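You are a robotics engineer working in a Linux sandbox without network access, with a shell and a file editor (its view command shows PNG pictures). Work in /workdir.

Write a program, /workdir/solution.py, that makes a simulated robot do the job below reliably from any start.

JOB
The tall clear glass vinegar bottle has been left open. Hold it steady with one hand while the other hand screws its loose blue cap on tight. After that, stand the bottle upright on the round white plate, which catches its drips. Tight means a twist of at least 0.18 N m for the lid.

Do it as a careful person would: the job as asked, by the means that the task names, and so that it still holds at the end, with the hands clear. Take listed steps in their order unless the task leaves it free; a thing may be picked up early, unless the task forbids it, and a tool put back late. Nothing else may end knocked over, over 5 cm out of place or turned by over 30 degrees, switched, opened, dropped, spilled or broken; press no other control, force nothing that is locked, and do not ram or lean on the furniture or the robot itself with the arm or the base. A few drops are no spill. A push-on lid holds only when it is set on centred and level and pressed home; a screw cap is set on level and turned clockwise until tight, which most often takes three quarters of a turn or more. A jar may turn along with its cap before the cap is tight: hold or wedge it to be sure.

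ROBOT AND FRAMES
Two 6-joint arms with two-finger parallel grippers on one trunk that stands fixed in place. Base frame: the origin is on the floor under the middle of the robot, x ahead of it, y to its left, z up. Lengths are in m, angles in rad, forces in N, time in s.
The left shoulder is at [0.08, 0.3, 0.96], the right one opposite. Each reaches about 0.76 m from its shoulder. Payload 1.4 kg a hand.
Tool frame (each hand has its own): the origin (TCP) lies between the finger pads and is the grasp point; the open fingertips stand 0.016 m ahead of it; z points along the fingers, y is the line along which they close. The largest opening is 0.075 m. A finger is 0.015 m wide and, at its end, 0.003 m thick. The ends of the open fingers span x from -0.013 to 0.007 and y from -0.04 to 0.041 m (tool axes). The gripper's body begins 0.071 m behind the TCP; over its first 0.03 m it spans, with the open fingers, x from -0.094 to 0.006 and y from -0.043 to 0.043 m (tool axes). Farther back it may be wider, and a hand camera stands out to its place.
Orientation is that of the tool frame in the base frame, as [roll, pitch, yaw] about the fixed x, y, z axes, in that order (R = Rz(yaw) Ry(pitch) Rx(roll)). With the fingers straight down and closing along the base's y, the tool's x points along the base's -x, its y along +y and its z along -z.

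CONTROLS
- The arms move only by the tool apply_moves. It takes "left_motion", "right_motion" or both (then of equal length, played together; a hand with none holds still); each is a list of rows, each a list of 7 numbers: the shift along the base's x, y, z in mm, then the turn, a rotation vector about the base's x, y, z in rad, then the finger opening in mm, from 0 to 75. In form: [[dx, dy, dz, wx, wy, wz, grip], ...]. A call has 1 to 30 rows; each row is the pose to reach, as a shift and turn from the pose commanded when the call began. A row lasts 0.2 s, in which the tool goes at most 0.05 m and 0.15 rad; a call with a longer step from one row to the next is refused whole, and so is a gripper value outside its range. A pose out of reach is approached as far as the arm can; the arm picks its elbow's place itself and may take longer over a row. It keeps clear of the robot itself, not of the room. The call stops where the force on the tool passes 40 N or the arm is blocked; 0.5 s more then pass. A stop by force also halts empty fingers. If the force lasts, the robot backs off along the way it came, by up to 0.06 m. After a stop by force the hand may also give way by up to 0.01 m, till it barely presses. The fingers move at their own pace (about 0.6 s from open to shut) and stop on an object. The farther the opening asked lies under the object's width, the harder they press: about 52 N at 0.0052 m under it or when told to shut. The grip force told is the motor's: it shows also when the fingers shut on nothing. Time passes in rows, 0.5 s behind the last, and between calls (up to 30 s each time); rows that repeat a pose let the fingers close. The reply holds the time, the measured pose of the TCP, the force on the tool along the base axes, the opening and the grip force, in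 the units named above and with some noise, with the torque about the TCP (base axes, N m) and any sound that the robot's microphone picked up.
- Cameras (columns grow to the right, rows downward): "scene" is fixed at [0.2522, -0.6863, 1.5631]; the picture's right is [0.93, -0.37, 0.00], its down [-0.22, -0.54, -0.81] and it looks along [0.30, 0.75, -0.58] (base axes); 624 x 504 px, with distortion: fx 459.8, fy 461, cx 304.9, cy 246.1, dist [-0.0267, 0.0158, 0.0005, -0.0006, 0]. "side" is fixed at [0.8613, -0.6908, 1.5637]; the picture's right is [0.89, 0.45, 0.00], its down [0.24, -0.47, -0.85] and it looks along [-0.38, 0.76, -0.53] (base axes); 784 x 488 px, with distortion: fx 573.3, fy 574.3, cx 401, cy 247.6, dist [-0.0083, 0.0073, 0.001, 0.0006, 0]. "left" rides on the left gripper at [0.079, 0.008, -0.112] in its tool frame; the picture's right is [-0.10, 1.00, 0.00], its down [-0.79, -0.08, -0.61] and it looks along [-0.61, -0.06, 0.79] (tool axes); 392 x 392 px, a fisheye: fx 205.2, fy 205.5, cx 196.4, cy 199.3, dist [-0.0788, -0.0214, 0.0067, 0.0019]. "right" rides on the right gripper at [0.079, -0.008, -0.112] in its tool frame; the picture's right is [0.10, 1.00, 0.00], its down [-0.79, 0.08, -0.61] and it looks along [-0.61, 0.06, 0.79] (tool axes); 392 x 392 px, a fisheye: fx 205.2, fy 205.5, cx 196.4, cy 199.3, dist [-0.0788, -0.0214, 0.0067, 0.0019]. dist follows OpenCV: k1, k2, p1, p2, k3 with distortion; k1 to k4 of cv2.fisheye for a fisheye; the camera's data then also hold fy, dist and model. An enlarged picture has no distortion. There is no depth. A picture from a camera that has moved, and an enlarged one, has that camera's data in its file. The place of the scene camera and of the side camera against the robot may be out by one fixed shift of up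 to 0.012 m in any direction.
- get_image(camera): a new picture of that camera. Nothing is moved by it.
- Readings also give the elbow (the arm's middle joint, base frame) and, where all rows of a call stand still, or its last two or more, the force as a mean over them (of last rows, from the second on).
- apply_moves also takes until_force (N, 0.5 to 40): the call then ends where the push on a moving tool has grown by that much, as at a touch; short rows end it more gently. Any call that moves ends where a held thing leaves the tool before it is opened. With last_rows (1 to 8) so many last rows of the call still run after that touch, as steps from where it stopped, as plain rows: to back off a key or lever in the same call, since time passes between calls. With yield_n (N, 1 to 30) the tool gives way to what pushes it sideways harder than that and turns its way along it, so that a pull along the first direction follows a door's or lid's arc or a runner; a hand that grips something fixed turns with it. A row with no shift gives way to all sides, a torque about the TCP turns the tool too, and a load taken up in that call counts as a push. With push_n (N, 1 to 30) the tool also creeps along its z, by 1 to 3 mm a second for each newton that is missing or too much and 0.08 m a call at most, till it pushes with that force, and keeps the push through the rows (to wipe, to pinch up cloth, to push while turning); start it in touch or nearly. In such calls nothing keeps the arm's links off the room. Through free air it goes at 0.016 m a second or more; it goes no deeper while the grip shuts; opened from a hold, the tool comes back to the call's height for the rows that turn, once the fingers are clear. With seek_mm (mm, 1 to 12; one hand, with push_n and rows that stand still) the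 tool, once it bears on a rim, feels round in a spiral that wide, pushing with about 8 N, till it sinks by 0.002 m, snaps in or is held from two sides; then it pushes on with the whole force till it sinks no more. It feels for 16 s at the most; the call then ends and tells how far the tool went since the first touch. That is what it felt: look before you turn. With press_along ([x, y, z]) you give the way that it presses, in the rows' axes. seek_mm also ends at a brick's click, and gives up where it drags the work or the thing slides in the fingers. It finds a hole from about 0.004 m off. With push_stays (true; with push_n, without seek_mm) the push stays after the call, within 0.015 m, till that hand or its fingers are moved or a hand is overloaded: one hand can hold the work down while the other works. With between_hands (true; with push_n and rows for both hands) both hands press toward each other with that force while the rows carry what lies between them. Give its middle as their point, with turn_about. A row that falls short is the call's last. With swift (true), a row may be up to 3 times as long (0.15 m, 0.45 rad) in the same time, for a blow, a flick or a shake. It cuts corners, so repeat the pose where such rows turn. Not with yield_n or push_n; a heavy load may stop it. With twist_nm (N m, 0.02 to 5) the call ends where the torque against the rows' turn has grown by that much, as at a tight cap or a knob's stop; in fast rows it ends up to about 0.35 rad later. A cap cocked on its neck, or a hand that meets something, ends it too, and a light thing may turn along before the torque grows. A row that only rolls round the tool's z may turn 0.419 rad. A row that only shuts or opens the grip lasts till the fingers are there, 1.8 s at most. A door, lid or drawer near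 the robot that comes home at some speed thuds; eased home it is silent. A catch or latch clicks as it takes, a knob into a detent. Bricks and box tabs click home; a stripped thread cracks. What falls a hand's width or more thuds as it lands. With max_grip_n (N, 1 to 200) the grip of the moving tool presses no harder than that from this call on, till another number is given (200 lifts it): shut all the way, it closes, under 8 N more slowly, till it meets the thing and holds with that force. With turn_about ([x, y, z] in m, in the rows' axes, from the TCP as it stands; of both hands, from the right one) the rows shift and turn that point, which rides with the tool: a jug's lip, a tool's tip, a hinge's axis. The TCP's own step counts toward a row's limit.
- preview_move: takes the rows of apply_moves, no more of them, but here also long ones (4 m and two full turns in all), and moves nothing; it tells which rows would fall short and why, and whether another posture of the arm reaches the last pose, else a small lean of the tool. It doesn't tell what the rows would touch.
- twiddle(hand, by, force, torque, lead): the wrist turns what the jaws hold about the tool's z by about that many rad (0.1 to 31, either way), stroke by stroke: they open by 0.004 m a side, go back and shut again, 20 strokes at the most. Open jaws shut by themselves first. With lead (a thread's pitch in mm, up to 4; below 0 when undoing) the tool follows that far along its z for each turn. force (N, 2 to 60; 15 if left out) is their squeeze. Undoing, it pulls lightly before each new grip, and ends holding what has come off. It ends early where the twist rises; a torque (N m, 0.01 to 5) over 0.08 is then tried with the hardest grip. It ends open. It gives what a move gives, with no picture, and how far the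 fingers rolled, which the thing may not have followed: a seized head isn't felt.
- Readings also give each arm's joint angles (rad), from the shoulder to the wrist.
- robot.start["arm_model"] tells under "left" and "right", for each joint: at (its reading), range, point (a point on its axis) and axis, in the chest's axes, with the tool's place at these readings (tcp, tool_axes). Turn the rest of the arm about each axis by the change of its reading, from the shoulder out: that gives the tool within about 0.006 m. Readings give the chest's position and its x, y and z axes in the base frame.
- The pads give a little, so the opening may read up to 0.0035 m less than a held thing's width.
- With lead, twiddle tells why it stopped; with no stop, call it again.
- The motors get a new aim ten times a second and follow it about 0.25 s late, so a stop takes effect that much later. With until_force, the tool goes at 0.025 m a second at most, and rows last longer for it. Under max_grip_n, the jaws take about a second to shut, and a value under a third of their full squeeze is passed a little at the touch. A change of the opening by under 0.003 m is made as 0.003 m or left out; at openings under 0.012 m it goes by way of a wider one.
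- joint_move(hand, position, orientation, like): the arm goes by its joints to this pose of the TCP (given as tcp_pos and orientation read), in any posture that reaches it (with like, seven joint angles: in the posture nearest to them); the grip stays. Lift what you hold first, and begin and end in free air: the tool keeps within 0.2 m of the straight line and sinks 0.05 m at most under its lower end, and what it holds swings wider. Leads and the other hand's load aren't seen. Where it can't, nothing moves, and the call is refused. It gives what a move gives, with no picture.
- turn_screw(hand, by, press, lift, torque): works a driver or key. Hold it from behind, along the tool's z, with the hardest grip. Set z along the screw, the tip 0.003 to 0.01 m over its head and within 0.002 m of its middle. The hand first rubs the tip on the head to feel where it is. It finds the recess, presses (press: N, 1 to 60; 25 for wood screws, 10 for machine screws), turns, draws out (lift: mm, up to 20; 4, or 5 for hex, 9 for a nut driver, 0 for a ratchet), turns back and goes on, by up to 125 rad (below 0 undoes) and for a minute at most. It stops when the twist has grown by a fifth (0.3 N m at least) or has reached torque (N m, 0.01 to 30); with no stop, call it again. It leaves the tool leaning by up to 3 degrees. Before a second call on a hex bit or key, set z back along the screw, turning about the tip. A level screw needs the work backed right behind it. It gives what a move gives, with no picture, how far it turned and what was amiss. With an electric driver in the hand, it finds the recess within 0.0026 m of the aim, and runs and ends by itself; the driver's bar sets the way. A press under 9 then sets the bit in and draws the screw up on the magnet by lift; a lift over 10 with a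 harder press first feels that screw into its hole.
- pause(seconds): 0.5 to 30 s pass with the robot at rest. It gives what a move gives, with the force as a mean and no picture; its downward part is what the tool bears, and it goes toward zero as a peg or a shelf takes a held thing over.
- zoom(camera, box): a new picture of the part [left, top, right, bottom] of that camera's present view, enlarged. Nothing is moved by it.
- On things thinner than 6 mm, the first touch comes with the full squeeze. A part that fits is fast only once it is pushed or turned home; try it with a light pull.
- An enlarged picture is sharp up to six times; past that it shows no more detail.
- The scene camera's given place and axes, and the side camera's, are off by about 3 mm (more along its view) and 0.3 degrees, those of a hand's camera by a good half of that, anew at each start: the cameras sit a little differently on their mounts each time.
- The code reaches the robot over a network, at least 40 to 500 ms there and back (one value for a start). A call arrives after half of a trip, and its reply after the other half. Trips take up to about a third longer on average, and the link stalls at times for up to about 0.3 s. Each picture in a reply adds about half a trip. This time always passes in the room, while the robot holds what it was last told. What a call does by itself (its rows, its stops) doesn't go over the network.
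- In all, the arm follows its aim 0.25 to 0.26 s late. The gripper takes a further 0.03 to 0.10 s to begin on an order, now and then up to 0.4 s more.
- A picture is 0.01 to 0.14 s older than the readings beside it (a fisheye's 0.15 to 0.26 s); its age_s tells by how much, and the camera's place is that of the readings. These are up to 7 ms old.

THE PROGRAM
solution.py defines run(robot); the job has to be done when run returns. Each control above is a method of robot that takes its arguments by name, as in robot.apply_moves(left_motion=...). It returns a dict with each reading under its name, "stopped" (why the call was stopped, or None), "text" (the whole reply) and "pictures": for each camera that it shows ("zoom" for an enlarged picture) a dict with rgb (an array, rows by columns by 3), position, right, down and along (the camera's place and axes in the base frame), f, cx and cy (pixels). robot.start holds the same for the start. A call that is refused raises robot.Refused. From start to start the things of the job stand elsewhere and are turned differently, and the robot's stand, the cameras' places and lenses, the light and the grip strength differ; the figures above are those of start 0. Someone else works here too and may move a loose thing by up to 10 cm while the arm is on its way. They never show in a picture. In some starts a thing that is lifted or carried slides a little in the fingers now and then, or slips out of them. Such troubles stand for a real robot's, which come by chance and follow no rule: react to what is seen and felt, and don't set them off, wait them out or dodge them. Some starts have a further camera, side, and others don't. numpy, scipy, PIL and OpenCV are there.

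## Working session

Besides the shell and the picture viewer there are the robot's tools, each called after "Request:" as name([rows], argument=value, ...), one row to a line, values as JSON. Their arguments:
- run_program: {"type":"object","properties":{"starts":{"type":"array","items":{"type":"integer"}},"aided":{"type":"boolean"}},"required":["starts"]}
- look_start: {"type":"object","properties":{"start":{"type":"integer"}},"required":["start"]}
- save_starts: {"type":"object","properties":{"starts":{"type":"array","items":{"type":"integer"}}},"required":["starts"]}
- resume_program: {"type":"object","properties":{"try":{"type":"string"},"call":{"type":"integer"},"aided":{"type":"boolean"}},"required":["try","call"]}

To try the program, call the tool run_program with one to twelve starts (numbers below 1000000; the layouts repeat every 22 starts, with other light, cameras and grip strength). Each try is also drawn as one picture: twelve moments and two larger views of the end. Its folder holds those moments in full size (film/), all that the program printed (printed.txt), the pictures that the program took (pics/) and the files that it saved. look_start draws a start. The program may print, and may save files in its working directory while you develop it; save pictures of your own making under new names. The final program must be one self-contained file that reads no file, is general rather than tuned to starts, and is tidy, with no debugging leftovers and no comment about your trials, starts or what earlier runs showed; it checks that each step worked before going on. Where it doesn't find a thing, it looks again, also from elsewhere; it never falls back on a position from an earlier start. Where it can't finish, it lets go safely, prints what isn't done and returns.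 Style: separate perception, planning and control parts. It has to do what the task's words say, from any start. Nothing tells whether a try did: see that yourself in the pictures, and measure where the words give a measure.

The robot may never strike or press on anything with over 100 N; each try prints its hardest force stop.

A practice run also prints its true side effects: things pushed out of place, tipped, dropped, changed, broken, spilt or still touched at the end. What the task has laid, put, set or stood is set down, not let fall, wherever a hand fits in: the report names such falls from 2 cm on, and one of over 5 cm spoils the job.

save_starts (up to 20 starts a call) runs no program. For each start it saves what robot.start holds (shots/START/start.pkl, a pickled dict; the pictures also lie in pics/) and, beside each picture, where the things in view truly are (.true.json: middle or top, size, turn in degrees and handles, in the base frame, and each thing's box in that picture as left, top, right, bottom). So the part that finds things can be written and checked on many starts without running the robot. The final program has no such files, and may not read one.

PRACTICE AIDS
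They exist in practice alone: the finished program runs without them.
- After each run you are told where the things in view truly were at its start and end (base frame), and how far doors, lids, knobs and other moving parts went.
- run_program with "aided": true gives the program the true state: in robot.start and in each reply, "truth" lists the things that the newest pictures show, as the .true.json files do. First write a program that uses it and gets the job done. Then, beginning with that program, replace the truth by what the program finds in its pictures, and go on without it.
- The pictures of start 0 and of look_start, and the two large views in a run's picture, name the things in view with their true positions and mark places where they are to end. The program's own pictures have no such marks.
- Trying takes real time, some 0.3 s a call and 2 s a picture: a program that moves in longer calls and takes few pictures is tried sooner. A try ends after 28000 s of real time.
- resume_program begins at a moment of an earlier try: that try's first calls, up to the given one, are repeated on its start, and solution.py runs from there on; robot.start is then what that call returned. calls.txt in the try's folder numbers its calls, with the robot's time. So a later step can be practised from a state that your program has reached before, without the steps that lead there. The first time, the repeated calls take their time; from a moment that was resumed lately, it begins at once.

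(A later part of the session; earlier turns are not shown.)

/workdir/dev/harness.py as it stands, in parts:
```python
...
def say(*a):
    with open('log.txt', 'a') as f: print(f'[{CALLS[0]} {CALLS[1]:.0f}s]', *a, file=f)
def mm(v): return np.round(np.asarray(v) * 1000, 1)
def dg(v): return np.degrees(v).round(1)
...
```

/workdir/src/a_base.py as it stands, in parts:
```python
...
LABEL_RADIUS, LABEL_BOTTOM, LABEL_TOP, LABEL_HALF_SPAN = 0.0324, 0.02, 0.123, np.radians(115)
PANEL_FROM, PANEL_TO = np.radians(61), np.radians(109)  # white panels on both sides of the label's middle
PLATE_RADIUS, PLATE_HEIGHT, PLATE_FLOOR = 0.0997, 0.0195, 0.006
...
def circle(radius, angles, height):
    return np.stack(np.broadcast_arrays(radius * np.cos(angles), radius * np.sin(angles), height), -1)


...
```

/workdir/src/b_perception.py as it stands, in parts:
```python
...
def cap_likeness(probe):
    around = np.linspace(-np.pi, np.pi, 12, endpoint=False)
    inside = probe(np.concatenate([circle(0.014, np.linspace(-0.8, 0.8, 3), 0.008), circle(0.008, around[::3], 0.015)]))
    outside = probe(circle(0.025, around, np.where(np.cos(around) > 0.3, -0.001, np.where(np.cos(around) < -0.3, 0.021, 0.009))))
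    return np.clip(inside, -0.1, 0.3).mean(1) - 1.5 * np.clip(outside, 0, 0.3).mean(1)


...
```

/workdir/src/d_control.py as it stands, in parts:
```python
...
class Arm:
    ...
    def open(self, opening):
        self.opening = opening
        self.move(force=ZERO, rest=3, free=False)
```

```bash
cd /workdir && cat src/d_control.py
```

```text
# ======================================================================================
# Control
# ======================================================================================


class Setback(Exception):
    """A step did not work; it may be tried again."""


class Blocked(Setback):
    """A move ended with the hand too far from its aim."""


class NotFound(Setback):
    """No camera shows a thing, from any lookout."""


def needed(value, lack):
    if value is None:
        raise Setback(lack)
    return value


class Link:
    """The robot's moves, and the readings of the latest one."""

    def __init__(self, robot):
        self.robot, self.readings = robot, robot.start

    def play(self, side, rows, **options):
        self.readings = self.robot.apply_moves(**{side + "_motion": rows}, **options)
        return self.readings["stopped"]

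    def stay(self, side):
        """Command an arm to be where it is read to be."""
        now = self.readings
        self.readings = self.robot.joint_move(hand=side, position=now[side + "_tcp_pos"],
                                              orientation=now[side + "_orientation"], like=now[side + "_joint angles"])


class Calibration:
    """A Kalman filter for the offsets between an arm's read joint angles and its true ones.

    Its state: six offsets, then the foot of the upright thing that the hand's camera watches.
    """

    SPREAD = np.radians([0.7, 0.7, 0.7, 3.5, 3.0, 3.0])
    DRIFT = np.radians([0.1, 0.2, 0.2, 0.5, 0.5, 0.5])   # for each radian that the joints move

    def __init__(self, linkage):
        self.linkage = linkage
        self.state = np.zeros(9)
        self.covariance = np.diag(np.append(self.SPREAD, [1.0, 1.0, 1.0]) ** 2)
        self.joints = None

    @property
    def offsets(self):
        return self.state[:6]

    @property
    def foot(self):
        return self.state[6:].copy()

    def watch(self, place, spread):
        """Begin anew on the leading coordinates of the watched foot that `place` gives."""
        for index, value in enumerate(place, 6):
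            self.state[index] = value
            self.covariance[index] = self.covariance[:, index] = 0
            self.covariance[index, index] = spread ** 2

    def slopes(self, joints, point):
        """How the misfit of a seen point and of the seen vertical change with the state."""
        tool, motions = self.linkage.tool(joints + self.offsets)
        shifts = motions[:3] + np.cross(motions[3:].T, point - tool.origin).T
        return np.block([[shifts, -np.eye(3)], [np.cross(motions[3:].T, UP).T[:2], np.zeros((2, 3))]])

    def doubt(self, joints):
        """Standard deviations of where the watched foot will be seen."""
        slopes = self.slopes(joints, self.foot)[:3]
        return np.sqrt(np.diag(slopes @ self.covariance @ slopes.T))

    def learn(self, joints, in_tool, height, noise, lean_noise):
        """Take in a thing's pose in the tool's frame, as measured `height` up its axis."""
        if self.joints is not None:
            self.covariance[:6, :6] += np.diag(self.DRIFT ** 2 * length(joints - self.joints))
        self.joints = joints
        seen = self.linkage.tool(joints + self.offsets)[0].carry(in_tool)
        misfit = np.append(seen.at(height) - self.foot - height * UP, seen.axis[:2])
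        slopes = self.slopes(joints, seen.at(height))
        noises = np.diag([noise ** 2] * 3 + [lean_noise ** 2] * 2)
        expected = slopes @ self.covariance @ slopes.T + noises
        if misfit[:2] @ np.linalg.solve(expected[:2, :2], misfit[:2]) > 12:
            self.watch(self.foot[:2], 0.1)
            expected = slopes @ self.covariance @ slopes.T + noises
        gain = self.covariance @ slopes.T @ np.linalg.inv(expected)
        self.state = self.state - gain @ misfit
        self.covariance = self.covariance - gain @ expected @ gain.T


class Arm:
    """Moves one hand to true poses, making up for its joints' offsets, sag and friction."""

    ROW_TIME = 0.2
    STIFFNESS = np.array([80.0, 80.0, 80.0, 10.0, 10.0, 10.0])     # N m per rad
    FRICTION = np.array([3.5, 13.0, 9.0, 8.0, 5.0, 5.0]) * 1e-3    # lag of a sliding joint, rad
    REVERSAL = np.array([6.0, 2.5, 6.0, 8.0, 8.0, 6.0]) * 1e-3     # travel over which that lag turns round

    def __init__(self, link, side):
        self.link, self.side = link, side
        shoulder = np.array([0.06, 0.3 if side == "left" else -0.3, 0.0])
        self.linkage = Linkage(np.array(link.readings["chest position"]) + shoulder)
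        self.calibration = Calibration(self.linkage)
        self.aim = self.read_pose       # the pose last commanded
        self.sag = np.zeros(6)          # the joints' steady lag behind their aim
        self.drag = np.zeros(6)         # -1 to 1: the way in which friction holds each joint back
        self.force = ZERO               # what the hand is to push with
        self.opening = WIDE_OPEN

    def reading(self, name):
        return self.link.readings[f"{self.side}_{name}"]

    @property
    def read_pose(self):
        return Pose(np.array(self.reading("tcp_pos")),
                    Rotation.from_euler("xyz", self.reading("orientation")).as_matrix())

    @property
    def joints(self):
        return self.linkage.joints(self.read_pose)

    @property
    def pose(self):
        return self.linkage.tool(self.joints + self.calibration.offsets)[0]

    @property
    def width(self):
        return self.reading("gripper_width")

    def joints_for(self, tool):
        return self.linkage.joints(tool, least_elbow=0.19) - self.calibration.offsets

    def slack(self, tools):
        """How far, in radians, the joints stay from their limits at these poses."""
        joints = np.array([self.joints_for(tool) for tool in tools])
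        room = np.minimum(joints - Linkage.LOWEST, Linkage.HIGHEST - joints)
        room[:, 2] = np.minimum(0.5 * (joints[:, 2] - 0.22), room[:, 2])
        return float(room.min())

    def give(self, joints, force):
        """How far the joints yield when the hand pushes with this force."""
        return self.linkage.tool(joints)[1][:3].T @ force / self.STIFFNESS

    @property
    def softness(self):
        """How far the hand yields to each newton from above or below."""
        return float(self.linkage.tool(self.joints)[1][2] @ self.give(self.joints, UP))

    def press(self, newtons):
        """A downward push, lessened where it would take the aim so far that the arm counts as blocked."""
        room = 0.055 - (self.pose.origin - self.read_pose.origin)[2]
        return -np.clip(room / self.softness, 0.3, newtons) * UP

    def route(self, goals, pivot, force, speed, turning):
        """Poses, a row apart, on which the point `pivot` of the tool goes straight to each goal in turn.

        Each comes with the share of the way to the first goal that is done.
        """
        route, start = [], self.pose
        for goal in goals:
            shift, turn = goal.place(pivot) - start.place(pivot), turn_between(start.axes, goal.axes)
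            seconds = max(length(shift) / speed, length(turn) / turning, 0 if route else length(force - self.force) / 5)
            count, first = int(np.clip(np.ceil(seconds / self.ROW_TIME), 2, 24 - len(route))), not route
            for share in np.arange(1, count + 1) / count:
                axes = rotation(share * turn) @ start.axes
                route.append((Pose(start.place(pivot) + share * shift - axes @ pivot, axes), share if first else 1.0))
            start = goal
        return route

    def aims(self, route, force, ease):
        """The poses to command so that the hand follows a route, and the joints' drag at its end."""
        joints, drag, aims = self.joints, self.drag.copy(), []
        strain = self.linkage.joints(self.aim) - joints - self.sag - self.FRICTION * drag - self.give(joints, self.force)
        for pose, share in route:
            step = self.joints_for(pose) - joints
            joints = joints + step
            drag += (np.sign(step) - drag) * (1 - np.exp(-np.abs(step) / self.REVERSAL))
            give = self.give(joints, self.force + share * (force - self.force))
            aims.append(joints + self.sag + self.FRICTION * drag + give + (1 - share) * strain)
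        if ease:
            eased = aims[-1] + self.FRICTION * np.where(np.abs(give) > self.FRICTION, -0.5 * np.sign(give) - drag, 0)
            aims += [aims[-1], aims[-1], eased]
        return [self.linkage.tool(np.clip(aim, Linkage.LOWEST, Linkage.HIGHEST))[0] for aim in aims], drag

    def rows(self, aims):
        rows = []
        for last, aim in zip([self.aim] + aims, aims):
            shift, turn = aim.origin - last.origin, turn_between(last.axes, aim.axes)
            count = int(max(length(shift) / 0.045, length(turn) / 0.14)) + 1
            for share in np.arange(1, count + 1) / count:
                rows.append([*(1000 * (last.origin + share * shift - self.aim.origin)).tolist(),
                             *turn_between(self.aim.axes, rotation(share * turn) @ last.axes).tolist(),
                             1000 * self.opening])
        return rows

    def move(self, goal=None, pivot=ZERO, force=None, via=(), speed=0.12, turning=0.45, rest=0,
             ease=False, free=True, **options):
        """Move straight to a goal, and end up pushing with `force`.

        With `ease`, the joints' friction is left to bear part of that force in the end.
        In `free` air, the lag that remains teaches the joints' sag.
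        """
        before, force = self.joints, self.force if force is None else force
        aims, drag = self.aims(self.route([*via, goal or self.pose], pivot, force, speed, turning), force, ease)
        stopped = self.link.play(self.side, self.rows(aims + aims[-1:] * rest), **options)
        if stopped:
            # The arm sinks or springs on after a stop, so that its aim is no longer known.
            self.aim, self.force, self.drag = self.read_pose, ZERO, np.zeros(6)
            self.link.stay(self.side)
            say("stayed", mm(self.read_pose.origin - self.aim.origin))
            raise (Blocked if "blocked" in stopped else Setback)(f"the {self.side} hand {stopped}")
        self.aim, self.force = aims[-1], force
        lag = self.linkage.joints(self.aim) - self.joints - self.give(self.joints, force)
        if free:
            travel = self.joints - before
            moved = 1 - np.exp(-np.abs(travel) / self.REVERSAL)
            likely = np.where((np.abs(drag) > 0.9) & (np.abs(travel) > 0.03), drag,
                              self.drag + (np.sign(travel) - self.drag) * moved)
            self.sag += 0.5 * moved * (lag - self.sag - self.FRICTION * likely)
            self.sag += 0.5 * (np.clip(self.sag, lag - 1.15 * self.FRICTION, lag + 1.15 * self.FRICTION) - self.sag)
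        self.drag = np.clip((lag - self.sag) / self.FRICTION, -1.15, 1.15)

    def settle(self, goal, tolerance=0.0015, tries=3, pivot=ZERO, **manner):
        """Move, and correct till the hand is there."""
        for _ in range(tries):
            self.move(goal, pivot, **manner)
            tool = self.pose
            if (length(tool.place(pivot) - goal.place(pivot)) < tolerance
                    and length(turn_between(tool.axes, goal.axes)) < 0.01 + 4 * tolerance):
                return

    def shut(self, squeeze):
        self.opening = 0.0
        self.move(rest=6, free=False, max_grip_n=squeeze)

    def open(self, opening):
        self.opening = opening
        self.move(force=ZERO, rest=3, free=False)
```

```bash
cd /workdir && sed -n 1,360p src/e_job.py
```

```text
# ======================================================================================
# The hands' skills
# ======================================================================================


class Hand(Arm):
    """An arm that aims by its own camera."""

    LOOKOUTS = [(0.38, 0.31, 1.1), (0.38, 0.2, 1.16), (0.34, 0.38, 1.06)]  # the left hand's; the first is home
    PIVOT_HEIGHT = 0.0                  # the point of a held thing's axis that moves are about

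    def __init__(self, link, side, scene):
        super().__init__(link, side)
        self.scene, self.camera = scene, Camera(link.robot, side, self)
        self.mirror = 1 if side == "left" else -1
        self.bias = ZERO                # where this hand finds things, less where the scene has them
        self.held = None                # the held thing's pose in the tool's frame
        self.tilt = LEVEL_TILT          # the tool's tilt at which the held thing is upright

    @property
    def edge(self):
        return self.scene.edge + self.bias[0]

    def place_of(self, shape):
        return self.scene.places[shape.name] + self.bias

    def obstacles(self, *shapes):
        heights = {"bottle": BOTTLE_HEIGHT, "cap": CAP_HEIGHT, "plate": PLATE_HEIGHT}
        return [Obstacle(self.place_of(shape), shape.breadth, heights[shape.name])
                for shape in shapes if shape.name in self.scene.places]

    @property
    def pivot(self):
        return self.held.at(self.PIVOT_HEIGHT)

    @property
    def held_foot(self):
        return self.pose.carry(self.held).foot(self.PIVOT_HEIGHT)

    def placing(self, foot, heading):
        """The tool's pose at which the held thing is upright with its foot at `foot`."""
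        axes = tool_axes(heading, self.tilt)
        return Pose(foot + self.PIVOT_HEIGHT * UP - axes @ self.pivot, axes)

    def go_to_lookout(self, lookout=LOOKOUTS[0]):
        place = np.array(lookout) * [1, self.mirror, 1]
        self.move(Pose(place, tool_axes(-20 * self.mirror, 58)), force=ZERO, rest=1)

    def unfold(self):
        """Rise in front of the counter, and turn the camera toward it."""
        if tilt_of(self.pose) < 30:
            self.move(Pose(self.pose.origin * FLAT + [-0.01, 0.0, 1.0], tool_axes(0, 5)))
        self.go_to_lookout()

    def watch(self, shape, spread):
        self.calibration.watch(self.place_of(shape)[:2], spread)

    def learn_from(self, shape, sighting):
        """Calibrate by a sighting, and give the thing's pose as it is then reckoned."""
        in_tool = self.pose.relative(sighting.pose)
        distance = length(in_tool.at(shape.middle) - self.camera.mount.origin)
        self.calibration.learn(self.joints, in_tool, shape.middle, 0.001 + 0.06 * distance ** 2,
                               0.02 if shape is BOTTLE else 0.05)
        return self.pose.carry(in_tool)

    def sight(self, shape):
        """The pose of the watched thing, looked for where it should be and then around there, or None."""
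        spread = 3 * self.calibration.doubt(self.joints) + 0.008
        for wider in (0.0, 0.13):
            sighting = self.camera.find(shape, self.calibration.foot, spread + wider * FLAT)
            if sighting:
                return self.learn_from(shape, sighting)
        return None

    def home_in(self, shape, plan, standoffs):
        """Near the watched thing in steps, with a look at each.  Gives its pose and the planned grip."""
        foot, last = self.calibration.foot, len(standoffs) - 1
        grip = plan(foot)
        stage = last if length(self.pose.origin - grip.origin) < 0.06 else 0
        for _ in range(3 * len(standoffs) + 2):
            self.settle(standoffs[stage](grip), tolerance=0.006, tries=2, rest=1)
            thing = needed(self.sight(shape), f"the {self.side} hand lost sight of the {shape.name}")
            shift, foot = thing.foot(shape.middle) - foot, thing.foot(shape.middle)
            if length((foot - self.scene.places[shape.name]) * FLAT) < 0.035:
                self.bias = (foot - self.scene.places[shape.name]) * FLAT
            self.scene.note(shape, foot - self.bias)
            if length(shift * FLAT) > 0.03:
                say("MOVED", shape.name, mm(shift))
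                self.move(backed_off(self.pose, 0.04 * stage, 0.03))
                grip, stage = plan(foot), 0
                continue
            grip = plan(foot) if stage == 0 else grip.shifted(shift)
            if stage == last and length(shift) < 0.006:
                return thing, grip
            stage = min(stage + 1, last)
        raise Setback(f"the {shape.name} could not be pinned down")


class BottleHand(Hand):
    """The left hand: takes, steadies and carries the bottle."""

    PIVOT_HEIGHT = BOTTLE_GRIP_HEIGHT
    FULL_SQUEEZE = 200

    def __init__(self, link, scene):
        super().__init__(link, "left", scene)
        self.weight = 4.0               # N; corrected with each lift
        self.heading = HOLDING_HEADING
        self.tilt_error = 0.0           # of the held bottle's lean as the camera sees it
        self.floor = None               # the counter's height by this hand's reckoning
        self.stood_at = None            # where the bottle was last seen or set standing

    @property
    def grips(self):
        return self.held is not None and 0.061 < self.width < 0.07

    def see_bottle(self, expected):
        """The pose of a bottle that is between the fingers or just before them."""
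        sighting = fit_label(self.camera.look(), expected)
        say("bottle in hand", mm(self.pose.local(sighting.pose.at(self.PIVOT_HEIGHT))), dg(sighting.pose.axis[:2]), round(sighting.support, 2), "foot", sighting.pose.foot(self.PIVOT_HEIGHT), "true", true_foot("bottle"), TRUTH.get("vinegar bottle", {}).get("tilt"))
        if sighting.support < LABEL.least_support:
            raise Setback("the bottle is not between the fingers")
        return sighting.pose

    def check_grip(self):
        """See how the bottle now lies in the fingers, for it may have slid."""
        gripped, last, self.held = self.grips, self.held, None
        if not gripped:
            raise Setback("the bottle has left the hand")
        held = self.pose.relative(self.see_bottle(self.pose.carry(last)))
        if held.local(ZERO)[2] > SHOULDER_HEIGHT:
            raise Setback("the bottle has slid down in the fingers")
        self.held, self.tilt = held, tilt_of(held) + self.tilt_error

    def take_bottle(self, stays):
        def plan(foot):
            grip = plan_bottle_grip(self, foot, self.obstacles(PLATE, CAP), stays)
            return needed(grip, "no grip on the bottle is free")

        self.watch(BOTTLE, 0.008)
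        standoffs = [lambda grip, back=back, up=up: backed_off(grip, back, up)
                     for back, up in ((0.19, 0.07), (0.12, 0.025), (0.065, 0.005))]
        bottle, grip = self.home_in(BOTTLE, plan, standoffs)
        self.heading = heading_of(grip)
        self.clasp(bottle, tilt_of(grip), (0.036, 0.0))
        on_plate = length((self.stood_at - self.place_of(PLATE)) * FLAT) < PLATE_RADIUS
        self.floor = self.stood_at[2] - PLATE_FLOOR * on_plate

    def clasp(self, bottle, tilt, standoffs):
        """Slide the open fingers round the standing bottle, centre them and shut them."""
        for back in standoffs:
            grip = bottle_grip(bottle.foot(self.PIVOT_HEIGHT), self.heading, tilt)
            self.settle(backed_off(grip, back, 0.0), tolerance=0.002, tries=2, speed=0.04, rest=1)
            bottle = self.see_bottle(bottle)
        aside = self.pose.local(bottle.at(self.PIVOT_HEIGHT))[1]
        if abs(aside) > 0.002:
            self.settle(self.pose.shifted(aside * self.pose.axes[:, 1]), tries=2, speed=0.02)
        self.shut(self.FULL_SQUEEZE)
        self.held = self.pose.relative(bottle)
        self.check_grip()
        self.tilt_error = float(np.clip(tilt_of(self.pose) - tilt_of(self.held), -2.5, 2.5))
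        self.tilt = tilt_of(self.held) + self.tilt_error
        self.stood_at = self.held_foot
        say("clasp", self.heading, tilt, self.width, self.reading("gripper_force"), "tilt", self.tilt, self.tilt_error, "bias", mm(self.bias))

    def hover(self, foot, heading):
        """Bring the bottle's foot to a point in the air: first to that height, then across.

        An arm that sags too far under the load counts as blocked once it is there.
        It then lets the bottle sink on to what is below, so that has to be flat.
        """
        for _ in range(3):
            risen = self.placing(self.held_foot * FLAT + foot[2] * UP, self.heading)
            self.heading = heading
            try:
                self.move(self.placing(foot, heading), self.pivot, self.weight * UP, [risen],
                          speed=0.07, turning=0.25, ease=True, free=False)
            except Blocked:
                self.move(rest=3, free=False)
                self.check_grip()
                say("SANK", mm(self.held_foot - foot))
                return
            short = foot[2] - self.held_foot[2]
            say("carry", mm(self.held_foot - foot), round(self.weight, 1), "lead", mm(self.aim.origin - self.read_pose.origin), mm(self.aim.origin - self.pose.origin), dg(length(turn_between(self.aim.axes, self.pose.axes))))
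            self.weight = float(np.clip(self.weight + 0.7 * short / self.softness, 2.0, 8.0))
            self.check_grip()
            if abs(foot[2] - self.held_foot[2]) < 0.005:
                return

    def carry(self, place, heading):
        """Take the bottle to just over a place on the counter or the plate."""
        self.check_grip()
        start, end = (point * FLAT + self.floor * UP for point in (self.held_foot, place))
        height = plan_carry_height(start, end, self.obstacles(PLATE, CAP)) * UP
        if self.held_foot[2] < (start + height)[2] - 0.008:
            self.hover(start + height, self.heading)
        self.hover(end + height, heading)

    def set_down(self, rise):
        """Lower the bottle on to what is `rise` above the counter, and open the hand.  Gives its pose.

        If it lands too high, or tips as the fingers open, it stays in the hand.
        """
        foot = self.held_foot * FLAT + (self.floor + rise) * UP
        self.move(self.placing(foot - 0.004 * UP, self.heading), self.pivot, speed=0.025, free=False)
        self.move(self.placing(self.held_foot, self.heading), force=ZERO, free=False, rest=1)
        self.check_grip()
        say("down", mm(self.held_foot - foot))
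        if self.held_foot[2] > foot[2] + 0.004:
            raise Setback("something is in the bottle's way")
        before = self.pose.carry(self.held)
        self.open(WIDE_OPEN)
        sighting = fit_label(self.camera.look(), before)
        say("released", round(sighting.support, 2), dg(angle_between(sighting.pose.axis, before.axis)), TRUTH.get("vinegar bottle", {}).get("tilt"))
        if sighting.support < LABEL.least_support or angle_between(sighting.pose.axis, before.axis) > np.radians(4):
            self.shut(self.FULL_SQUEEZE)
            raise Setback("the bottle does not stand level")
        self.held, self.stood_at = None, sighting.pose.foot(self.PIVOT_HEIGHT)
        self.scene.note(BOTTLE, self.stood_at - self.bias)
        return sighting.pose

    def steady(self, other):
        """Hold the bottle standing where the other hand can work on its neck."""
        cap = self.place_of(CAP) if "cap" in self.scene.places else None
        if self.held is None:
            self.take_bottle(can_work_at(self, other, self.place_of(BOTTLE), HOLDING_HEADING, cap))
        bottle = self.held_foot
        if length(bottle - self.stood_at) > 0.005 or not can_work_at(self, other, bottle, self.heading, cap):
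            spot = plan_work_spot(self, other, self.stood_at, cap, self.edge, self.obstacles(PLATE, CAP))
            say("work spot", spot, bottle)
            self.carry(needed(spot, "there is no room to work on the bottle"), HOLDING_HEADING)
            self.clasp(self.set_down(0.0), HOLDING_TILT, (0.0,))
        self.move(force=self.press(1.5), free=False)
        self.scene.note(BOTTLE, self.held_foot - self.bias)

    def align_with_scene(self):
        """Renew the bias by where the fixed cameras see the capped bottle's top."""
        cap = self.held_foot + CAP_SEAT * UP
        seen = self.scene.see(CAP, cap - self.bias + (self.scene.height - self.floor) * UP)
        if seen is not None:
            self.bias = (cap - seen) * FLAT
        say("aligned", mm(self.bias), seen is not None)

    def let_go(self):
        """Open the hand on a bottle whose place in it is not known, once that stands on something flat.

        From the plate's slope it is first taken to the middle, even if the fingers have only its neck.
        """
        if self.width > 0.02:
            start = self.pose
            shift = (self.place_of(PLATE) - start.origin + GRIP_DEPTH * ahead(start)) * FLAT
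            say("let go", self.width, mm(shift))
            if PLATE_PLAY < length(shift) < PLATE_RADIUS + BOTTLE_RADIUS:
                self.move(start.shifted(shift + CARRY_HEIGHT * UP), force=self.weight * UP,
                          via=[start.shifted(CARRY_HEIGHT * UP)], speed=0.05, free=False)
                self.move(start.shifted(shift - PLATE_HEIGHT * UP), force=ZERO, speed=0.025, free=False)
            self.move(force=self.press(1.0), free=False, rest=2)
            self.scene.note(BOTTLE, self.pose.origin - self.bias)
        self.open(WIDE_OPEN)

    def withdraw(self):
        """Free the hand and take it home."""
        self.held = None
        if self.opening != WIDE_OPEN:
            self.let_go()
        if self.pose.origin[0] > 0.42:
            self.move(backed_off(self.pose, 0.08, 0.005), speed=0.04)
        self.go_to_lookout()

    def put_back(self):
        """Stand the bottle where it last stood, and go home."""
        try:
            if self.grips and length(self.held_foot - self.stood_at) > 0.005:
                self.carry(self.stood_at, self.heading)
                self.set_down(self.stood_at[2] - self.floor)
        finally:
            self.withdraw()


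class CapState(Enum):
    """How far the cap has come; the values tell what is then still undone."""
    LOOSE = "the cap is not on the bottle"
    IN_HAND = "the cap has not been set on the bottle"
    ON_NECK = "the cap is not tight"
    TIGHT = ""


class CapHand(Hand):
    """The right hand: fetches the cap and screws it on."""

    PIVOT_HEIGHT = 0.004
    CARRYING_SQUEEZE, SCREWING_SQUEEZE = 20, 35     # N
    FIRM_TWIST = 0.37                   # N m: twice what is asked, as the joints' friction blurs the readings
    SEATED_RISE = 0.0015                # the most that a screwed-down cap is seen above its seat

    def __init__(self, link, scene):
        super().__init__(link, "right", scene)
        self.cap = CapState.LOOSE
        self.heading = None             # at which the strokes begin
        self.taken_from = None          # the grip with which the cap was lifted off the counter

    @property
    def grips(self):
        return self.opening == 0 and 0.026 < self.width < 0.035

    def pinch(self, squeeze):
        self.shut(squeeze)
        say("pinch", self.width, self.reading("gripper_force"))
        if not self.grips:
            raise Setback("the fingers missed the cap")

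    # --- Fetching the cap -------------------------------------------------------------

    def steep_grip(self, cap):
        return plan_steep_grip(self, cap, self.obstacles(BOTTLE, PLATE))

    def level_grip(self, cap):
        return plan_level_grip(self, cap, self.edge, self.obstacles(BOTTLE, PLATE))

    def can_get_at_cap(self):
        return bool(self.level_grip(self.place_of(CAP)) or self.steep_grip(self.place_of(CAP)))

    def well_above(self, pose):
        """Far enough from a pose near the counter that the doubt about the hand's height does no harm."""
        return backed_off(pose, 0.055, 0.03 + 2 * self.calibration.doubt(self.joints_for(pose))[2])

    def bring_cap_to_edge(self):
        """Fetch the cap with a steep grip, and lay it down where a level hand can take it."""
        self.opening = CAP_OPEN
        self.watch(CAP, 0.008)
        self.sight(CAP)
        if self.level_grip(self.calibration.foot):
            return
        cap, grip = self.home_in(CAP, lambda foot: needed(self.steep_grip(foot), "no grip on the cap is free"),
                                 [lambda grip: self.well_above(backed_off(grip, 0.005, 0.018)),
                                  lambda grip: backed_off(grip, 0.005, 0.018)])
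        foot = cap.foot(CAP.middle)
        place = needed(plan_staging(self, grip, foot, self.edge, self.obstacles(BOTTLE, PLATE)),
                       "there is no room for the cap near the edge")
        say("steep", heading_of(grip), tilt_of(grip), place, "bias", mm(self.bias))
        self.settle(grip, speed=0.04, rest=1)
        self.pinch(self.CARRYING_SQUEEZE)
        grip = self.pose
        self.move(grip.shifted(CARRY_HEIGHT * UP), speed=0.04)
        self.settle(grip.shifted(place - foot + CARRY_HEIGHT * UP), tolerance=0.004, tries=2, speed=0.08)
        if not self.grips:
            raise Setback("the cap has left the hand")
        self.move(grip.shifted(place - foot - 0.002 * UP), force=self.press(1.5), speed=0.03, free=False, rest=1)
        self.scene.note(CAP, place - self.bias)
        self.open(CAP_OPEN)
        self.move(backed_off(self.pose, 0.015, 0.03), speed=0.05, rest=1)
        self.watch(CAP, 0.004)
        self.scene.note(CAP, needed(self.sight(CAP), "the cap is not where it was laid").origin - self.bias)

    def take_cap(self):
        """Lift the cap from near the edge with a level hand."""
        def looking_down(grip):
            return Pose(backed_off(grip, 0.015, 0.035).origin, grip.axes @ rotation([0, np.radians(20), 0]))
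```

```bash
cd /workdir && sed -n 360,710p src/e_job.py
```

```text
            return Pose(backed_off(grip, 0.015, 0.035).origin, grip.axes @ rotation([0, np.radians(20), 0]))

        cap, grip = self.home_in(CAP, lambda foot: needed(self.level_grip(foot), "the cap is too far from the edge"),
                                 [lambda grip: self.well_above(looking_down(grip)), looking_down])
        self.move(grip.shifted(0.012 * UP), speed=0.05)
        self.settle(grip, speed=0.04, rest=1)
        self.pinch(self.CARRYING_SQUEEZE)
        self.taken_from, self.tilt = self.pose, LEVEL_TILT
        self.held = self.pose.relative(Pose.upright(cap.foot(CAP.middle)))
        self.cap = CapState.IN_HAND
        del self.scene.places["cap"]
        self.move(self.pose.shifted(0.09 * UP), speed=0.08, rest=1)
        self.check_grip(self.camera.look(self.camera.box_on(self.held_foot + CAP.middle * UP, 0.032)))

    def check_grip(self, view):
        """See how the cap now lies in the fingers, for it may have slid or tipped."""
        sighting = fit_around(view, HELD_CAP, self.pose.carry(self.held), 0.006)
        say("in hand", mm(self.pose.relative(sighting.pose).origin), round(tilt_of(self.pose.relative(sighting.pose)), 1), dg(sighting.pose.axis[:2]), round(sighting.support, 2), self.width)
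        held = self.pose.relative(sighting.pose)
        if not self.grips or sighting.support < HELD_CAP.least_support or abs(tilt_of(held) - LEVEL_TILT) > 12:
            raise Setback("the cap is not seen lying level in the fingers")
        self.held = held
        if abs(tilt_of(held) - self.tilt) > 1.5:
            self.tilt += 0.7 * (tilt_of(held) - self.tilt)

    # --- Setting it on ----------------------------------------------------------------

    def see_neck(self, span, headroom=0.0):
        """The bottle's pose, by the cap on its neck or else by the ring there, and the picture that shows it."""
        shape = CAPPED_NECK if self.cap is CapState.ON_NECK else RING
        foot = self.calibration.foot
        for span in (span, span + 0.02):
            box = self.camera.box_on(foot + (BOTTLE_HEIGHT + headroom / 2) * UP, 0.03 + span + headroom / 2)
            view = self.camera.look(box)
            sighting = fit_around(view, shape, Pose.upright(foot), span)
            say(shape.name, round(sighting.support, 2))
            if sighting.support > shape.least_support:
                eye = self.pose.relative(view.pose)
                bottle = self.learn_from(shape, sighting)
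                view.pose = self.pose.carry(eye)
                return bottle, view
        if shape is CAPPED_NECK and fit_around(view, RING, Pose.upright(foot), span).support > RING.least_support:
            self.cap = CapState.LOOSE
        raise Setback(f"the bottle's {shape.name} is not seen")

    def come_to_neck(self):
        """Go to before and above the bottle's mouth.  Gives the bottle's foot."""
        self.watch(BOTTLE, 0.012)
        self.heading = plan_strokes(self, self.calibration.foot) or 56
        grip = grip_on(self.calibration.foot, BOTTLE_HEIGHT + 0.036, self.heading, LEVEL_TILT)
        self.move(backed_off(grip, 0.055, 0.0), rest=1)
        return self.see_neck(0.03)[0].foot(CAP_SEAT)

    def aim_cap(self, span):
        """The middle of the bottle's mouth, with the held cap seen anew in the same picture."""
        bottle, view = self.see_neck(span, max(self.held_foot[2] - self.calibration.foot[2] - BOTTLE_HEIGHT, 0.0))
        self.check_grip(view)
        mouth = bottle.foot(RING_HEIGHT) + BOTTLE_HEIGHT * UP
        say("  cap - mouth", mm(self.held_foot - mouth), "true", None if not TRUTH else mm(true_foot("cap") - true_foot("bottle") - BOTTLE_HEIGHT * UP), TRUTH.get("lid", {}).get("tilt"), TRUTH.get("vinegar bottle", {}).get("tilt"))
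        return mouth

    def centre_cap(self, mouth, allowance):
        """Bring the cap to just over the mouth, staying the higher the farther aside it is.  Gives the mouth."""
        for step in range(12):
            aside = length((self.held_foot - mouth - allowance) * FLAT)
            above = self.held_foot[2] - mouth[2]
            if step and above < 0.007 and aside < 0.0008 + 0.0002 * max(step - 2, 0):
                return mouth
            height = np.clip(0.8 * aside, 0.004, 0.025)
            risen = [self.pose.shifted((height - above) * UP)] if aside > 0.004 and above < 0.004 else []
            goal = self.placing(mouth + allowance + height * UP, self.heading)
            self.move(goal, self.pivot, via=risen, speed=0.03, rest=1)
            if length(self.pose.place(self.pivot) - goal.place(self.pivot)) > 0.0008:
                self.move(goal, self.pivot, speed=0.03, rest=1)
            mouth = self.aim_cap(0.006)
        raise Setback("the cap does not come over the bottle's mouth")

    def set_cap_on(self):
        """Centre the cap over the mouth and lower it; where it lands on the rim, lift it and aim anew."""
        mouth = self.come_to_neck() + BOTTLE_HEIGHT * UP
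        self.move(self.placing(mouth + 0.024 * UP, self.heading), self.pivot, speed=0.06, rest=1)
        mouth, allowance = self.aim_cap(0.014), ZERO
        for _ in range(8):
            mouth = self.centre_cap(mouth, allowance)
            self.move(self.placing(mouth + allowance - 0.01 * UP, self.heading), self.pivot, speed=0.015, free=False)
            self.move(force=self.press(2.0), free=False, rest=1)
            mouth = self.aim_cap(0.006)
            miss = self.held_foot - mouth
            if miss[2] < -0.006 and length(miss * FLAT) < 0.003:
                self.cap = CapState.ON_NECK
                return
            say("RIM")
            allowance = np.clip(allowance - 0.5 * miss * FLAT, -0.0015, 0.0015)
            self.move(self.pose.shifted((0.007 - miss[2]) * UP), force=ZERO, speed=0.03, free=False)
        raise Setback("the cap does not go over the neck")

    # --- Screwing ---------------------------------------------------------------------

    def reach_round_cap(self, heading):
        """Swing the open fingers round the cap on the neck.  Gives how far the cap stands above its seat."""
        self.held = None
        self.open(STROKE_OPEN)
        grip = screwing_grip(self.calibration.foot, heading)
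        for _ in range(3):
            self.move(grip, GRIP_POINT, turning=0.4, speed=0.03, rest=1)
            bottle, view = self.see_neck(0.008)
            grip = screwing_grip(bottle.foot(CAPPED_NECK.middle), heading)
            if length(self.pose.origin - grip.origin) < 0.003:
                break
        say("regrip", mm(self.pose.origin - grip.origin), cap_rise(view, bottle), dg(bottle.axis[:2]), TRUTH.get("lid", {}).get("yaw"))
        cap = Pose.upright(bottle.foot(CAPPED_NECK.middle) + CAP_SEAT * UP)
        self.held, self.tilt = self.pose.relative(cap), LEVEL_TILT
        return cap_rise(view, bottle)

    def grip_cap_on_neck(self):
        self.pinch(self.SCREWING_SQUEEZE)
        self.held = self.held.shifted(-self.pivot * [0, 1, 0])

    def stroke(self, holder, push, twist):
        """Turn the cap clockwise, in small steps once it resists.  Gives the twist that both wrists then feel."""
        foot, turned, twists = self.held_foot, 0, [0.0]
        while turned < STROKE and twists[-1] < 1.35 * self.FIRM_TWIST and np.mean(twists[-2:]) < self.FIRM_TWIST:
            turned = min(turned + (3 if max(twist, twists[-1]) > 0.16 else 8), STROKE)
            self.move(self.placing(foot, self.heading - turned), self.pivot, self.press(push), turning=0.3, free=False)
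            twists.append((self.reading("moment")[2] - holder.reading("moment")[2]) / 2)
        say("stroke", turned, np.round(twists, 2), self.reading("moment")[2], holder.reading("moment")[2], self.width)
        if not holder.grips:
            raise Setback("the bottle has left the hand")
        return max(twists[-1], np.mean(twists[-2:]))

    def screw_cap_tight(self, holder):
        """Turn the cap till it resists firmly.  One that does so before it is down is askew, and comes off again."""
        if not self.grips:
            foot = self.come_to_neck()
            self.move(backed_off(screwing_grip(foot, self.heading), 0.05, 0.0))
            self.reach_round_cap(self.heading)
            self.grip_cap_on_neck()
        twist = 0.0
        for strokes in range(1, 11):
            twist = self.stroke(holder, 2.0 if strokes < 3 else 0.8, twist)
            rise = self.reach_round_cap(self.heading)
            if twist >= self.FIRM_TWIST:
                if needed(rise, "the ring under the cap is not seen") < self.SEATED_RISE:
                    self.cap = CapState.TIGHT
                    return
                break
            self.grip_cap_on_neck()
        self.take_cap_off(strokes + 1)
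        raise Setback("the cap did not run down its thread")

    def take_cap_off(self, strokes):
        last = self.heading - STROKE + 10
        for _ in range(strokes + 1):
            self.reach_round_cap(last)
            self.grip_cap_on_neck()
            self.move(self.placing(self.held_foot, self.heading), self.pivot, turning=0.3, free=False)
        foot = self.held_foot
        self.move(self.placing(foot + 0.025 * UP, self.heading), self.pivot, speed=0.02, free=False, rest=1)
        if self.held_foot[2] > foot[2] + 0.012 and self.grips:
            self.cap = CapState.IN_HAND

    # --- Leaving ----------------------------------------------------------------------

    def back_away(self):
        """Get clear of the things, with the cap if the hand is carrying that."""
        if self.cap is CapState.IN_HAND and not self.grips:
            self.cap = CapState.LOOSE
        if self.cap is not CapState.IN_HAND:
            self.held = None
            self.open(CAP_OPEN)
        if self.pose.origin[0] > 0.42:
            beside_cap = self.cap in (CapState.ON_NECK, CapState.TIGHT)
            self.move(backed_off(self.pose, 0.07, 0.03), via=[] if beside_cap else [self.pose.shifted(0.025 * UP)],
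                      force=ZERO, speed=0.06)

    def withdraw(self):
        self.back_away()
        self.go_to_lookout()

    def put_back(self):
        """Lay a carried cap where it was taken from, and go home."""
        if self.cap is CapState.IN_HAND and self.grips:
            above = self.taken_from.shifted(0.09 * UP)
            if length(self.pose.origin - above.origin) > 0.05:
                self.back_away()
            self.move(above, force=ZERO)
            foot = self.taken_from.origin * FLAT + self.calibration.foot[2] * UP
            self.move(self.placing(foot, heading_of(self.taken_from)), force=self.press(1.0), speed=0.04, free=False)
            self.scene.note(CAP, foot - self.bias)
            self.cap = CapState.LOOSE
        self.withdraw()


# ======================================================================================
# The job
# ======================================================================================


class Job:
    """The steps in their order.  After a setback, `carry_on` takes up what is still undone."""

    def __init__(self, robot):
        link = Link(robot)
        self.scene = Scene([Camera(robot, name) for name in ("scene", "side") if name in robot.start["pictures"]])
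        self.left, self.right = BottleHand(link, self.scene), CapHand(link, self.scene)
        self.steadied = self.looked_past_arm = False

    @property
    def undone(self):
        return " and ".join(filter(None, [self.right.cap.value, "the bottle is not known to stand on the plate"]))

    def get_ready(self):
        scene, hands = self.scene, (self.left, self.right)
        scene.survey()
        views = [camera.look() for camera in scene.cameras]
        for hand in hands:
            hand.unfold()
        if len(scene.places) < 2:
            scene.survey()
        height = needed(scene.height, "no camera shows the things")
        edge = counter_edge(views + [camera.look() for camera in scene.cameras], height)
        scene.edge = needed(edge or counter_edge([hand.camera.look() for hand in hands], height),
                            "the counter's edge is not seen")
        for hand in hands:
            hand.calibration.watch([0.0, 0.0, height], 0.006)
        say("ready", scene.height, scene.edge, scene.places, [mm(camera.shift) for camera in scene.cameras])

    def search(self, shape):
        """Find a thing.  If need be the free hands move out of the view, and at last look for it themselves."""
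        hands = [hand for hand in (self.right, self.left) if hand.held is None]
        if self.scene.locate(shape):
            return
        for hand in hands:
            hand.withdraw()
        for hand_cameras in ([], [hand.camera for hand in hands]):
            for lookout in Hand.LOOKOUTS:
                for hand in hands:
                    hand.go_to_lookout(lookout)
                if self.scene.locate(shape, hand_cameras):
                    return
        raise NotFound(f"the {shape.name} is not found")

    def steady_bottle(self):
        if self.left.held is None:
            self.search(BOTTLE)
        self.scene.see_plate()
        self.left.steady(self.right)
        self.steadied = True

    def close_bottle(self):
        right = self.right
        if right.cap is CapState.LOOSE:
            self.search(CAP)
            if not right.can_get_at_cap():
                self.steady_bottle()
            right.bring_cap_to_edge()
        if not self.steadied:
            self.steady_bottle()
        if right.cap is CapState.LOOSE:
            right.take_cap()
        if right.cap is CapState.IN_HAND:
            right.set_cap_on()
        right.screw_cap_tight(self.left)
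        right.withdraw()

    def stand_bottle_on_plate(self):
        left, scene = self.left, self.scene
        if left.held is None:
            if self.bottle_is_on_plate():
                return
            self.search(BOTTLE)
            left.take_bottle(stays=False)
        for _ in range(5):
            left.align_with_scene()
            plate_is_seen = scene.see_plate()
            plate = left.place_of(PLATE) * FLAT + left.floor * UP
            say("plate", plate, mm(left.held_foot - plate))
            if length((left.held_foot - plate) * FLAT) < 0.011:
                break
            left.carry(plate, needed(plan_heading_at(left, plate, left.heading, left.tilt), "the plate is out of reach"))
        else:
            raise Setback("the bottle does not come over the plate")
        if not plate_is_seen and not self.looked_past_arm:
            # Either the plate has been moved or the arm hides it; a look with the arm away tells which.
            self.looked_past_arm = True
            left.put_back()
            raise Setback("the plate is not seen under the bottle")
        left.set_down(PLATE_FLOOR)
        left.withdraw()
        if not self.bottle_is_on_plate():
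            raise Setback("the bottle is not seen standing in the plate's middle")

    def bottle_is_on_plate(self):
        """Whether the bottle, or else the cap on top of it, is seen upright over the plate's middle."""
        self.search(PLATE)
        floor = self.scene.places["plate"] + PLATE_FLOOR * UP
        for shape, height in ((BOTTLE, 0.0), (CAP, CAP_SEAT)):
            seen = self.scene.see(shape, floor + height * UP)
            if seen is not None:
                say("final", shape.name, mm(seen - floor))
                return length((seen - floor) * FLAT) < PLATE_PLAY
        return False

    def carry_on(self):
        if self.scene.edge is None:
            self.get_ready()
        for shape in (BOTTLE, PLATE):
            if shape.name not in self.scene.places:
                self.search(shape)
        if self.right.cap is not CapState.TIGHT:
            self.close_bottle()
        self.stand_bottle_on_plate()

    def recover(self, afresh):
        """Put things down and take the hands home.  The bottle stays in a sound grip, unless all begins `afresh`."""
        if self.scene.edge is not None:
            self.steadied = False
            self.right.put_back()
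            if afresh or not self.left.grips:
                self.left.put_back()


ATTEMPTS, SEARCHES = 20, 3


def run(robot):
    job, setbacks = Job(robot), []
    while len(setbacks) < ATTEMPTS and sum(isinstance(setback, NotFound) for setback in setbacks) < SEARCHES:
        try:
            if setbacks:
                job.recover(afresh=len(setbacks) > 1 and setbacks[-1].args == setbacks[-2].args)
            job.carry_on()
            print("Done: the cap is tight and the bottle stands on the plate.")
            return
        except (Setback, robot.Refused) as setback:
            setbacks.append(setback)
            print(f"Setback: {setback}.")
            say("SETBACK", traceback.format_exc()[-600:])
    for hand in (job.right, job.left):
        try:
            hand.put_back()
        except (Setback, robot.Refused) as trouble:
            print(f"The {hand.side} hand could not be freed: {trouble}.")
    print(f"Not done: {job.undone}.")
```

```bash
cd /workdir && cat > dev/final.sh <<'EOF'
#!/bin/sh
cd /workdir
cat src/a_base.py src/b_perception.py src/c_planning.py src/d_control.py src/e_job.py | grep -v '^\s*say(' > solution.py
python3 - <<'PY'
import ast, builtins, sys, re
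src = open('/workdir/solution.py').read()
tree = ast.parse(src)
for word in ('TRUTH','true_foot','traceback','say(','mm(','dg(','NO_SIDE','open("','truth'):
    if word in src: print('LEFT', word, [l for l in src.splitlines() if word in l])
# unused locals / names
class V(ast.NodeVisitor):
    def visit_FunctionDef(self, n):
        stores = {x.id for x in ast.walk(n) if isinstance(x, ast.Name) and isinstance(x.ctx, ast.Store)}
        loads = {x.id for x in ast.walk(n) if isinstance(x, ast.Name) and isinstance(x.ctx, ast.Load)}
        args = {a.arg for a in n.args.args}
        un = (stores | args) - loads - {'_', 'self', 'cls'}
        if un: print('unused in', n.name, un)
        self.generic_visit(n)
V().visit(tree)
names = set()
for n in ast.walk(tree):
    if isinstance(n, (ast.FunctionDef, ast.ClassDef)): names.add(n.name)
for n in tree.body:
    if isinstance(n, ast.Assign):
        for x in ast.walk(n):
            if isinstance(x, ast.Name) and isinstance(x.ctx, ast.Store): names.add(x.id)
for name in sorted(names):
    if len(re.findall(r'\b'+name+r'\b', src)) < 2 and not name.startswith('__'): print('never used', name)
defined = set(dir(builtins)) | names
for n in ast.walk(tree):
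    if isinstance(n, ast.Name) and isinstance(n.ctx, ast.Store): defined.add(n.id)
    if isinstance(n, ast.arg): defined.add(n.arg)
    if isinstance(n, ast.alias): defined.add((n.asname or n.name).split('.')[0])
    if isinstance(n, ast.ExceptHandler) and n.name: defined.add(n.name)
print('undefined', {n.id for n in ast.walk(tree) if isinstance(n, ast.Name) and isinstance(n.ctx, ast.Load)} - defined)
print('lines', len(src.splitlines()), 'longest', max(map(len, src.splitlines())))
PY
python3 -c "import solution; print(solution.run)"
EOF
sh dev/final.sh; cat dev/harness.py | head -80
```

```text
never used PANEL_TO
undefined set()
lines 1830 longest 129
<function run at 0x7fa5e930fba0>


# ---- development harness ----
import pickle, traceback
np.set_printoptions(precision=4, suppress=True, linewidth=200)
LOG = []; TRUTH = {}
class Spy:
    def __init__(s, robot):
        s.r = robot; s.start = dict(robot.start); s.Refused = robot.Refused; s.n = 0; s.last = robot.start
        if NO_SIDE: s.start['pictures'] = {k: v for k, v in s.start['pictures'].items() if k != 'side'}
        s.note(robot.start)
    def note(s, r):
        for t in r.get('truth', []) or []:
            if isinstance(t, dict): TRUTH[t['name']] = t
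    def __getattr__(s, name):
        def call(**kw):
            r = getattr(s.r, name)(**kw); s.n += 1; s.note(r); CALLS[0] = s.n
            if 'clock' in r: s.last = r; CALLS[1] = r['clock']
            if r.get('stopped'): say('STOPPED', r['stopped'], '|', r['left_gripper_width'], r['left_gripper_force'], r['right_gripper_width'], r['right_gripper_force'], r['text'][-200:].replace('\n', ' / '))
            if name == 'apply_moves':
                side = 'left' if 'left_motion' in kw else 'right'
                with open('moves.txt', 'a') as f: print(s.n, r['clock'], side, len(kw[side + '_motion']), np.round(kw[side + '_motion'][-1], 3), '->', r[side + '_tcp_pos'], r[side + '_joint angles'], r[side + '_ft_force'], r[side + '_gripper_width'], r[side + '_gripper_force'], file=f)
            for k in r:
                if 'sound' in k or 'heard' in k: say('SOUND', r[k])
            return r
        return call
CALLS = [0, 0]
def say(*a):
    with open('log.txt', 'a') as f: print(f'[{CALLS[0]} {CALLS[1]:.0f}s]', *a, file=f)
def mm(v): return np.round(np.asarray(v) * 1000, 1)
def dg(v): return np.degrees(v).round(1)
_look = Camera.look
def look(self, box=None):
    v = _look(self, box)
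    LOG.append(dict(cam=self.name, pic=v.lens, pose=(v.pose.origin, v.pose.axes), gains=self.gains, truth=dict(TRUTH), n=CALLS[0], tag=str(CALLS[0]), fits=[],
                    joints=self.arm.joints if self.arm else None, mount=(self.mount.origin, self.mount.axes) if self.arm else None))
    v.log = LOG[-1]
    return v
Camera.look = look
_fit = fit
def fit(view, shape, pose, slack, lean_spread=0.05, rounds=6):
    s = _fit(view, shape, pose, slack, lean_spread, rounds)
    if rounds > 2 and hasattr(view, 'log'): view.log['fits'].append((shape.name, s.pose.origin, s.pose.axes, s.support))
    return s
_find = Camera.find
NAMES = dict(cap='lid', held='lid', bottle='vinegar bottle', ring='vinegar bottle', label='vinegar bottle', plate='side plate')
def true_foot(name):
    t = TRUTH.get(NAMES[name])
    return None if t is None else np.array([*t['centre'][:2], t['foot_top_z'][0]])
def find(self, shape, middle, spread):
    s = _find(self, shape, middle, spread); T = true_foot(shape.name)
    say('find', self.name, shape.name, 'NONE' if s is None else f"{s.pose.origin} lean {dg(s.pose.axis[:2])} q {s.support:.2f} off {mm(s.pose.origin - middle)}" + ('' if T is None else f' err {mm(s.pose.origin - T)}'))
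    return s
Camera.find = find
_learn = Calibration.learn
def learn(self, joints, in_tool, height, noise, lean_noise):
    seen = self.linkage.tool(joints + self.offsets)[0].carry(in_tool); m = seen.at(height) - self.foot - height * UP
    _learn(self, joints, in_tool, height, noise, lean_noise)
    LOG[-1]['learn'] = (joints, in_tool.origin, in_tool.axes, height, noise, lean_noise)
    say('   learn misfit', mm(m), dg(seen.axis[:2]), 'offsets', dg(self.offsets), 'foot', self.foot)
Calibration.learn = learn
NO_SIDE = False
def _wrap(f):
    def run(robot):
        try: f(Spy(robot))
        except Exception: say(traceback.format_exc()); print('CRASH', traceback.format_exc()[-300:])
        finally: pickle.dump(LOG, open('log.pkl', 'wb'))
    return run
def note_lag(arm):
    with open('lags.txt', 'a') as f: print(CALLS[0], int(arm.side == 'left'), *arm.linkage.joints(arm.aim), *arm.joints, *arm.sag, *arm.reading('ft_force'), *arm.reading('moment'), file=f)
```

```bash
cd /workdir && python3 - <<'EOF'
import re
p='src/a_base.py'; s=open(p).read()
s=s.replace("PANEL_FROM, PANEL_TO = np.radians(61), np.radians(109)  # white panels on both sides of the label's middle",
            "PANEL_FROM = np.radians(61)  # where white panels begin, on both sides of the label's middle")
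open(p,'w').write(s)
p='src/b_perception.py'; s=open(p).read()
s=s.replace("""    outside = probe(circle(0.025, around, np.where(np.cos(around) > 0.3, -0.001, np.where(np.cos(around) < -0.3, 0.021, 0.009))))
""","""    heights = np.select([np.cos(around) > 0.3, np.cos(around) < -0.3], [-0.001, 0.021], 0.009)
    outside = probe(circle(0.025, around, heights))
""")
open(p,'w').write(s)
EOF
sh dev/final.sh; awk 'length>120 {print FILENAME": "FNR": "length}' solution.py
```

```text
undefined set()
lines 1831 longest 126
<function run at 0x7f16e8b07ba0>
solution.py: 342: 126
solution.py: 344: 122
solution.py: 1086: 121
solution.py: 1769: 121
```

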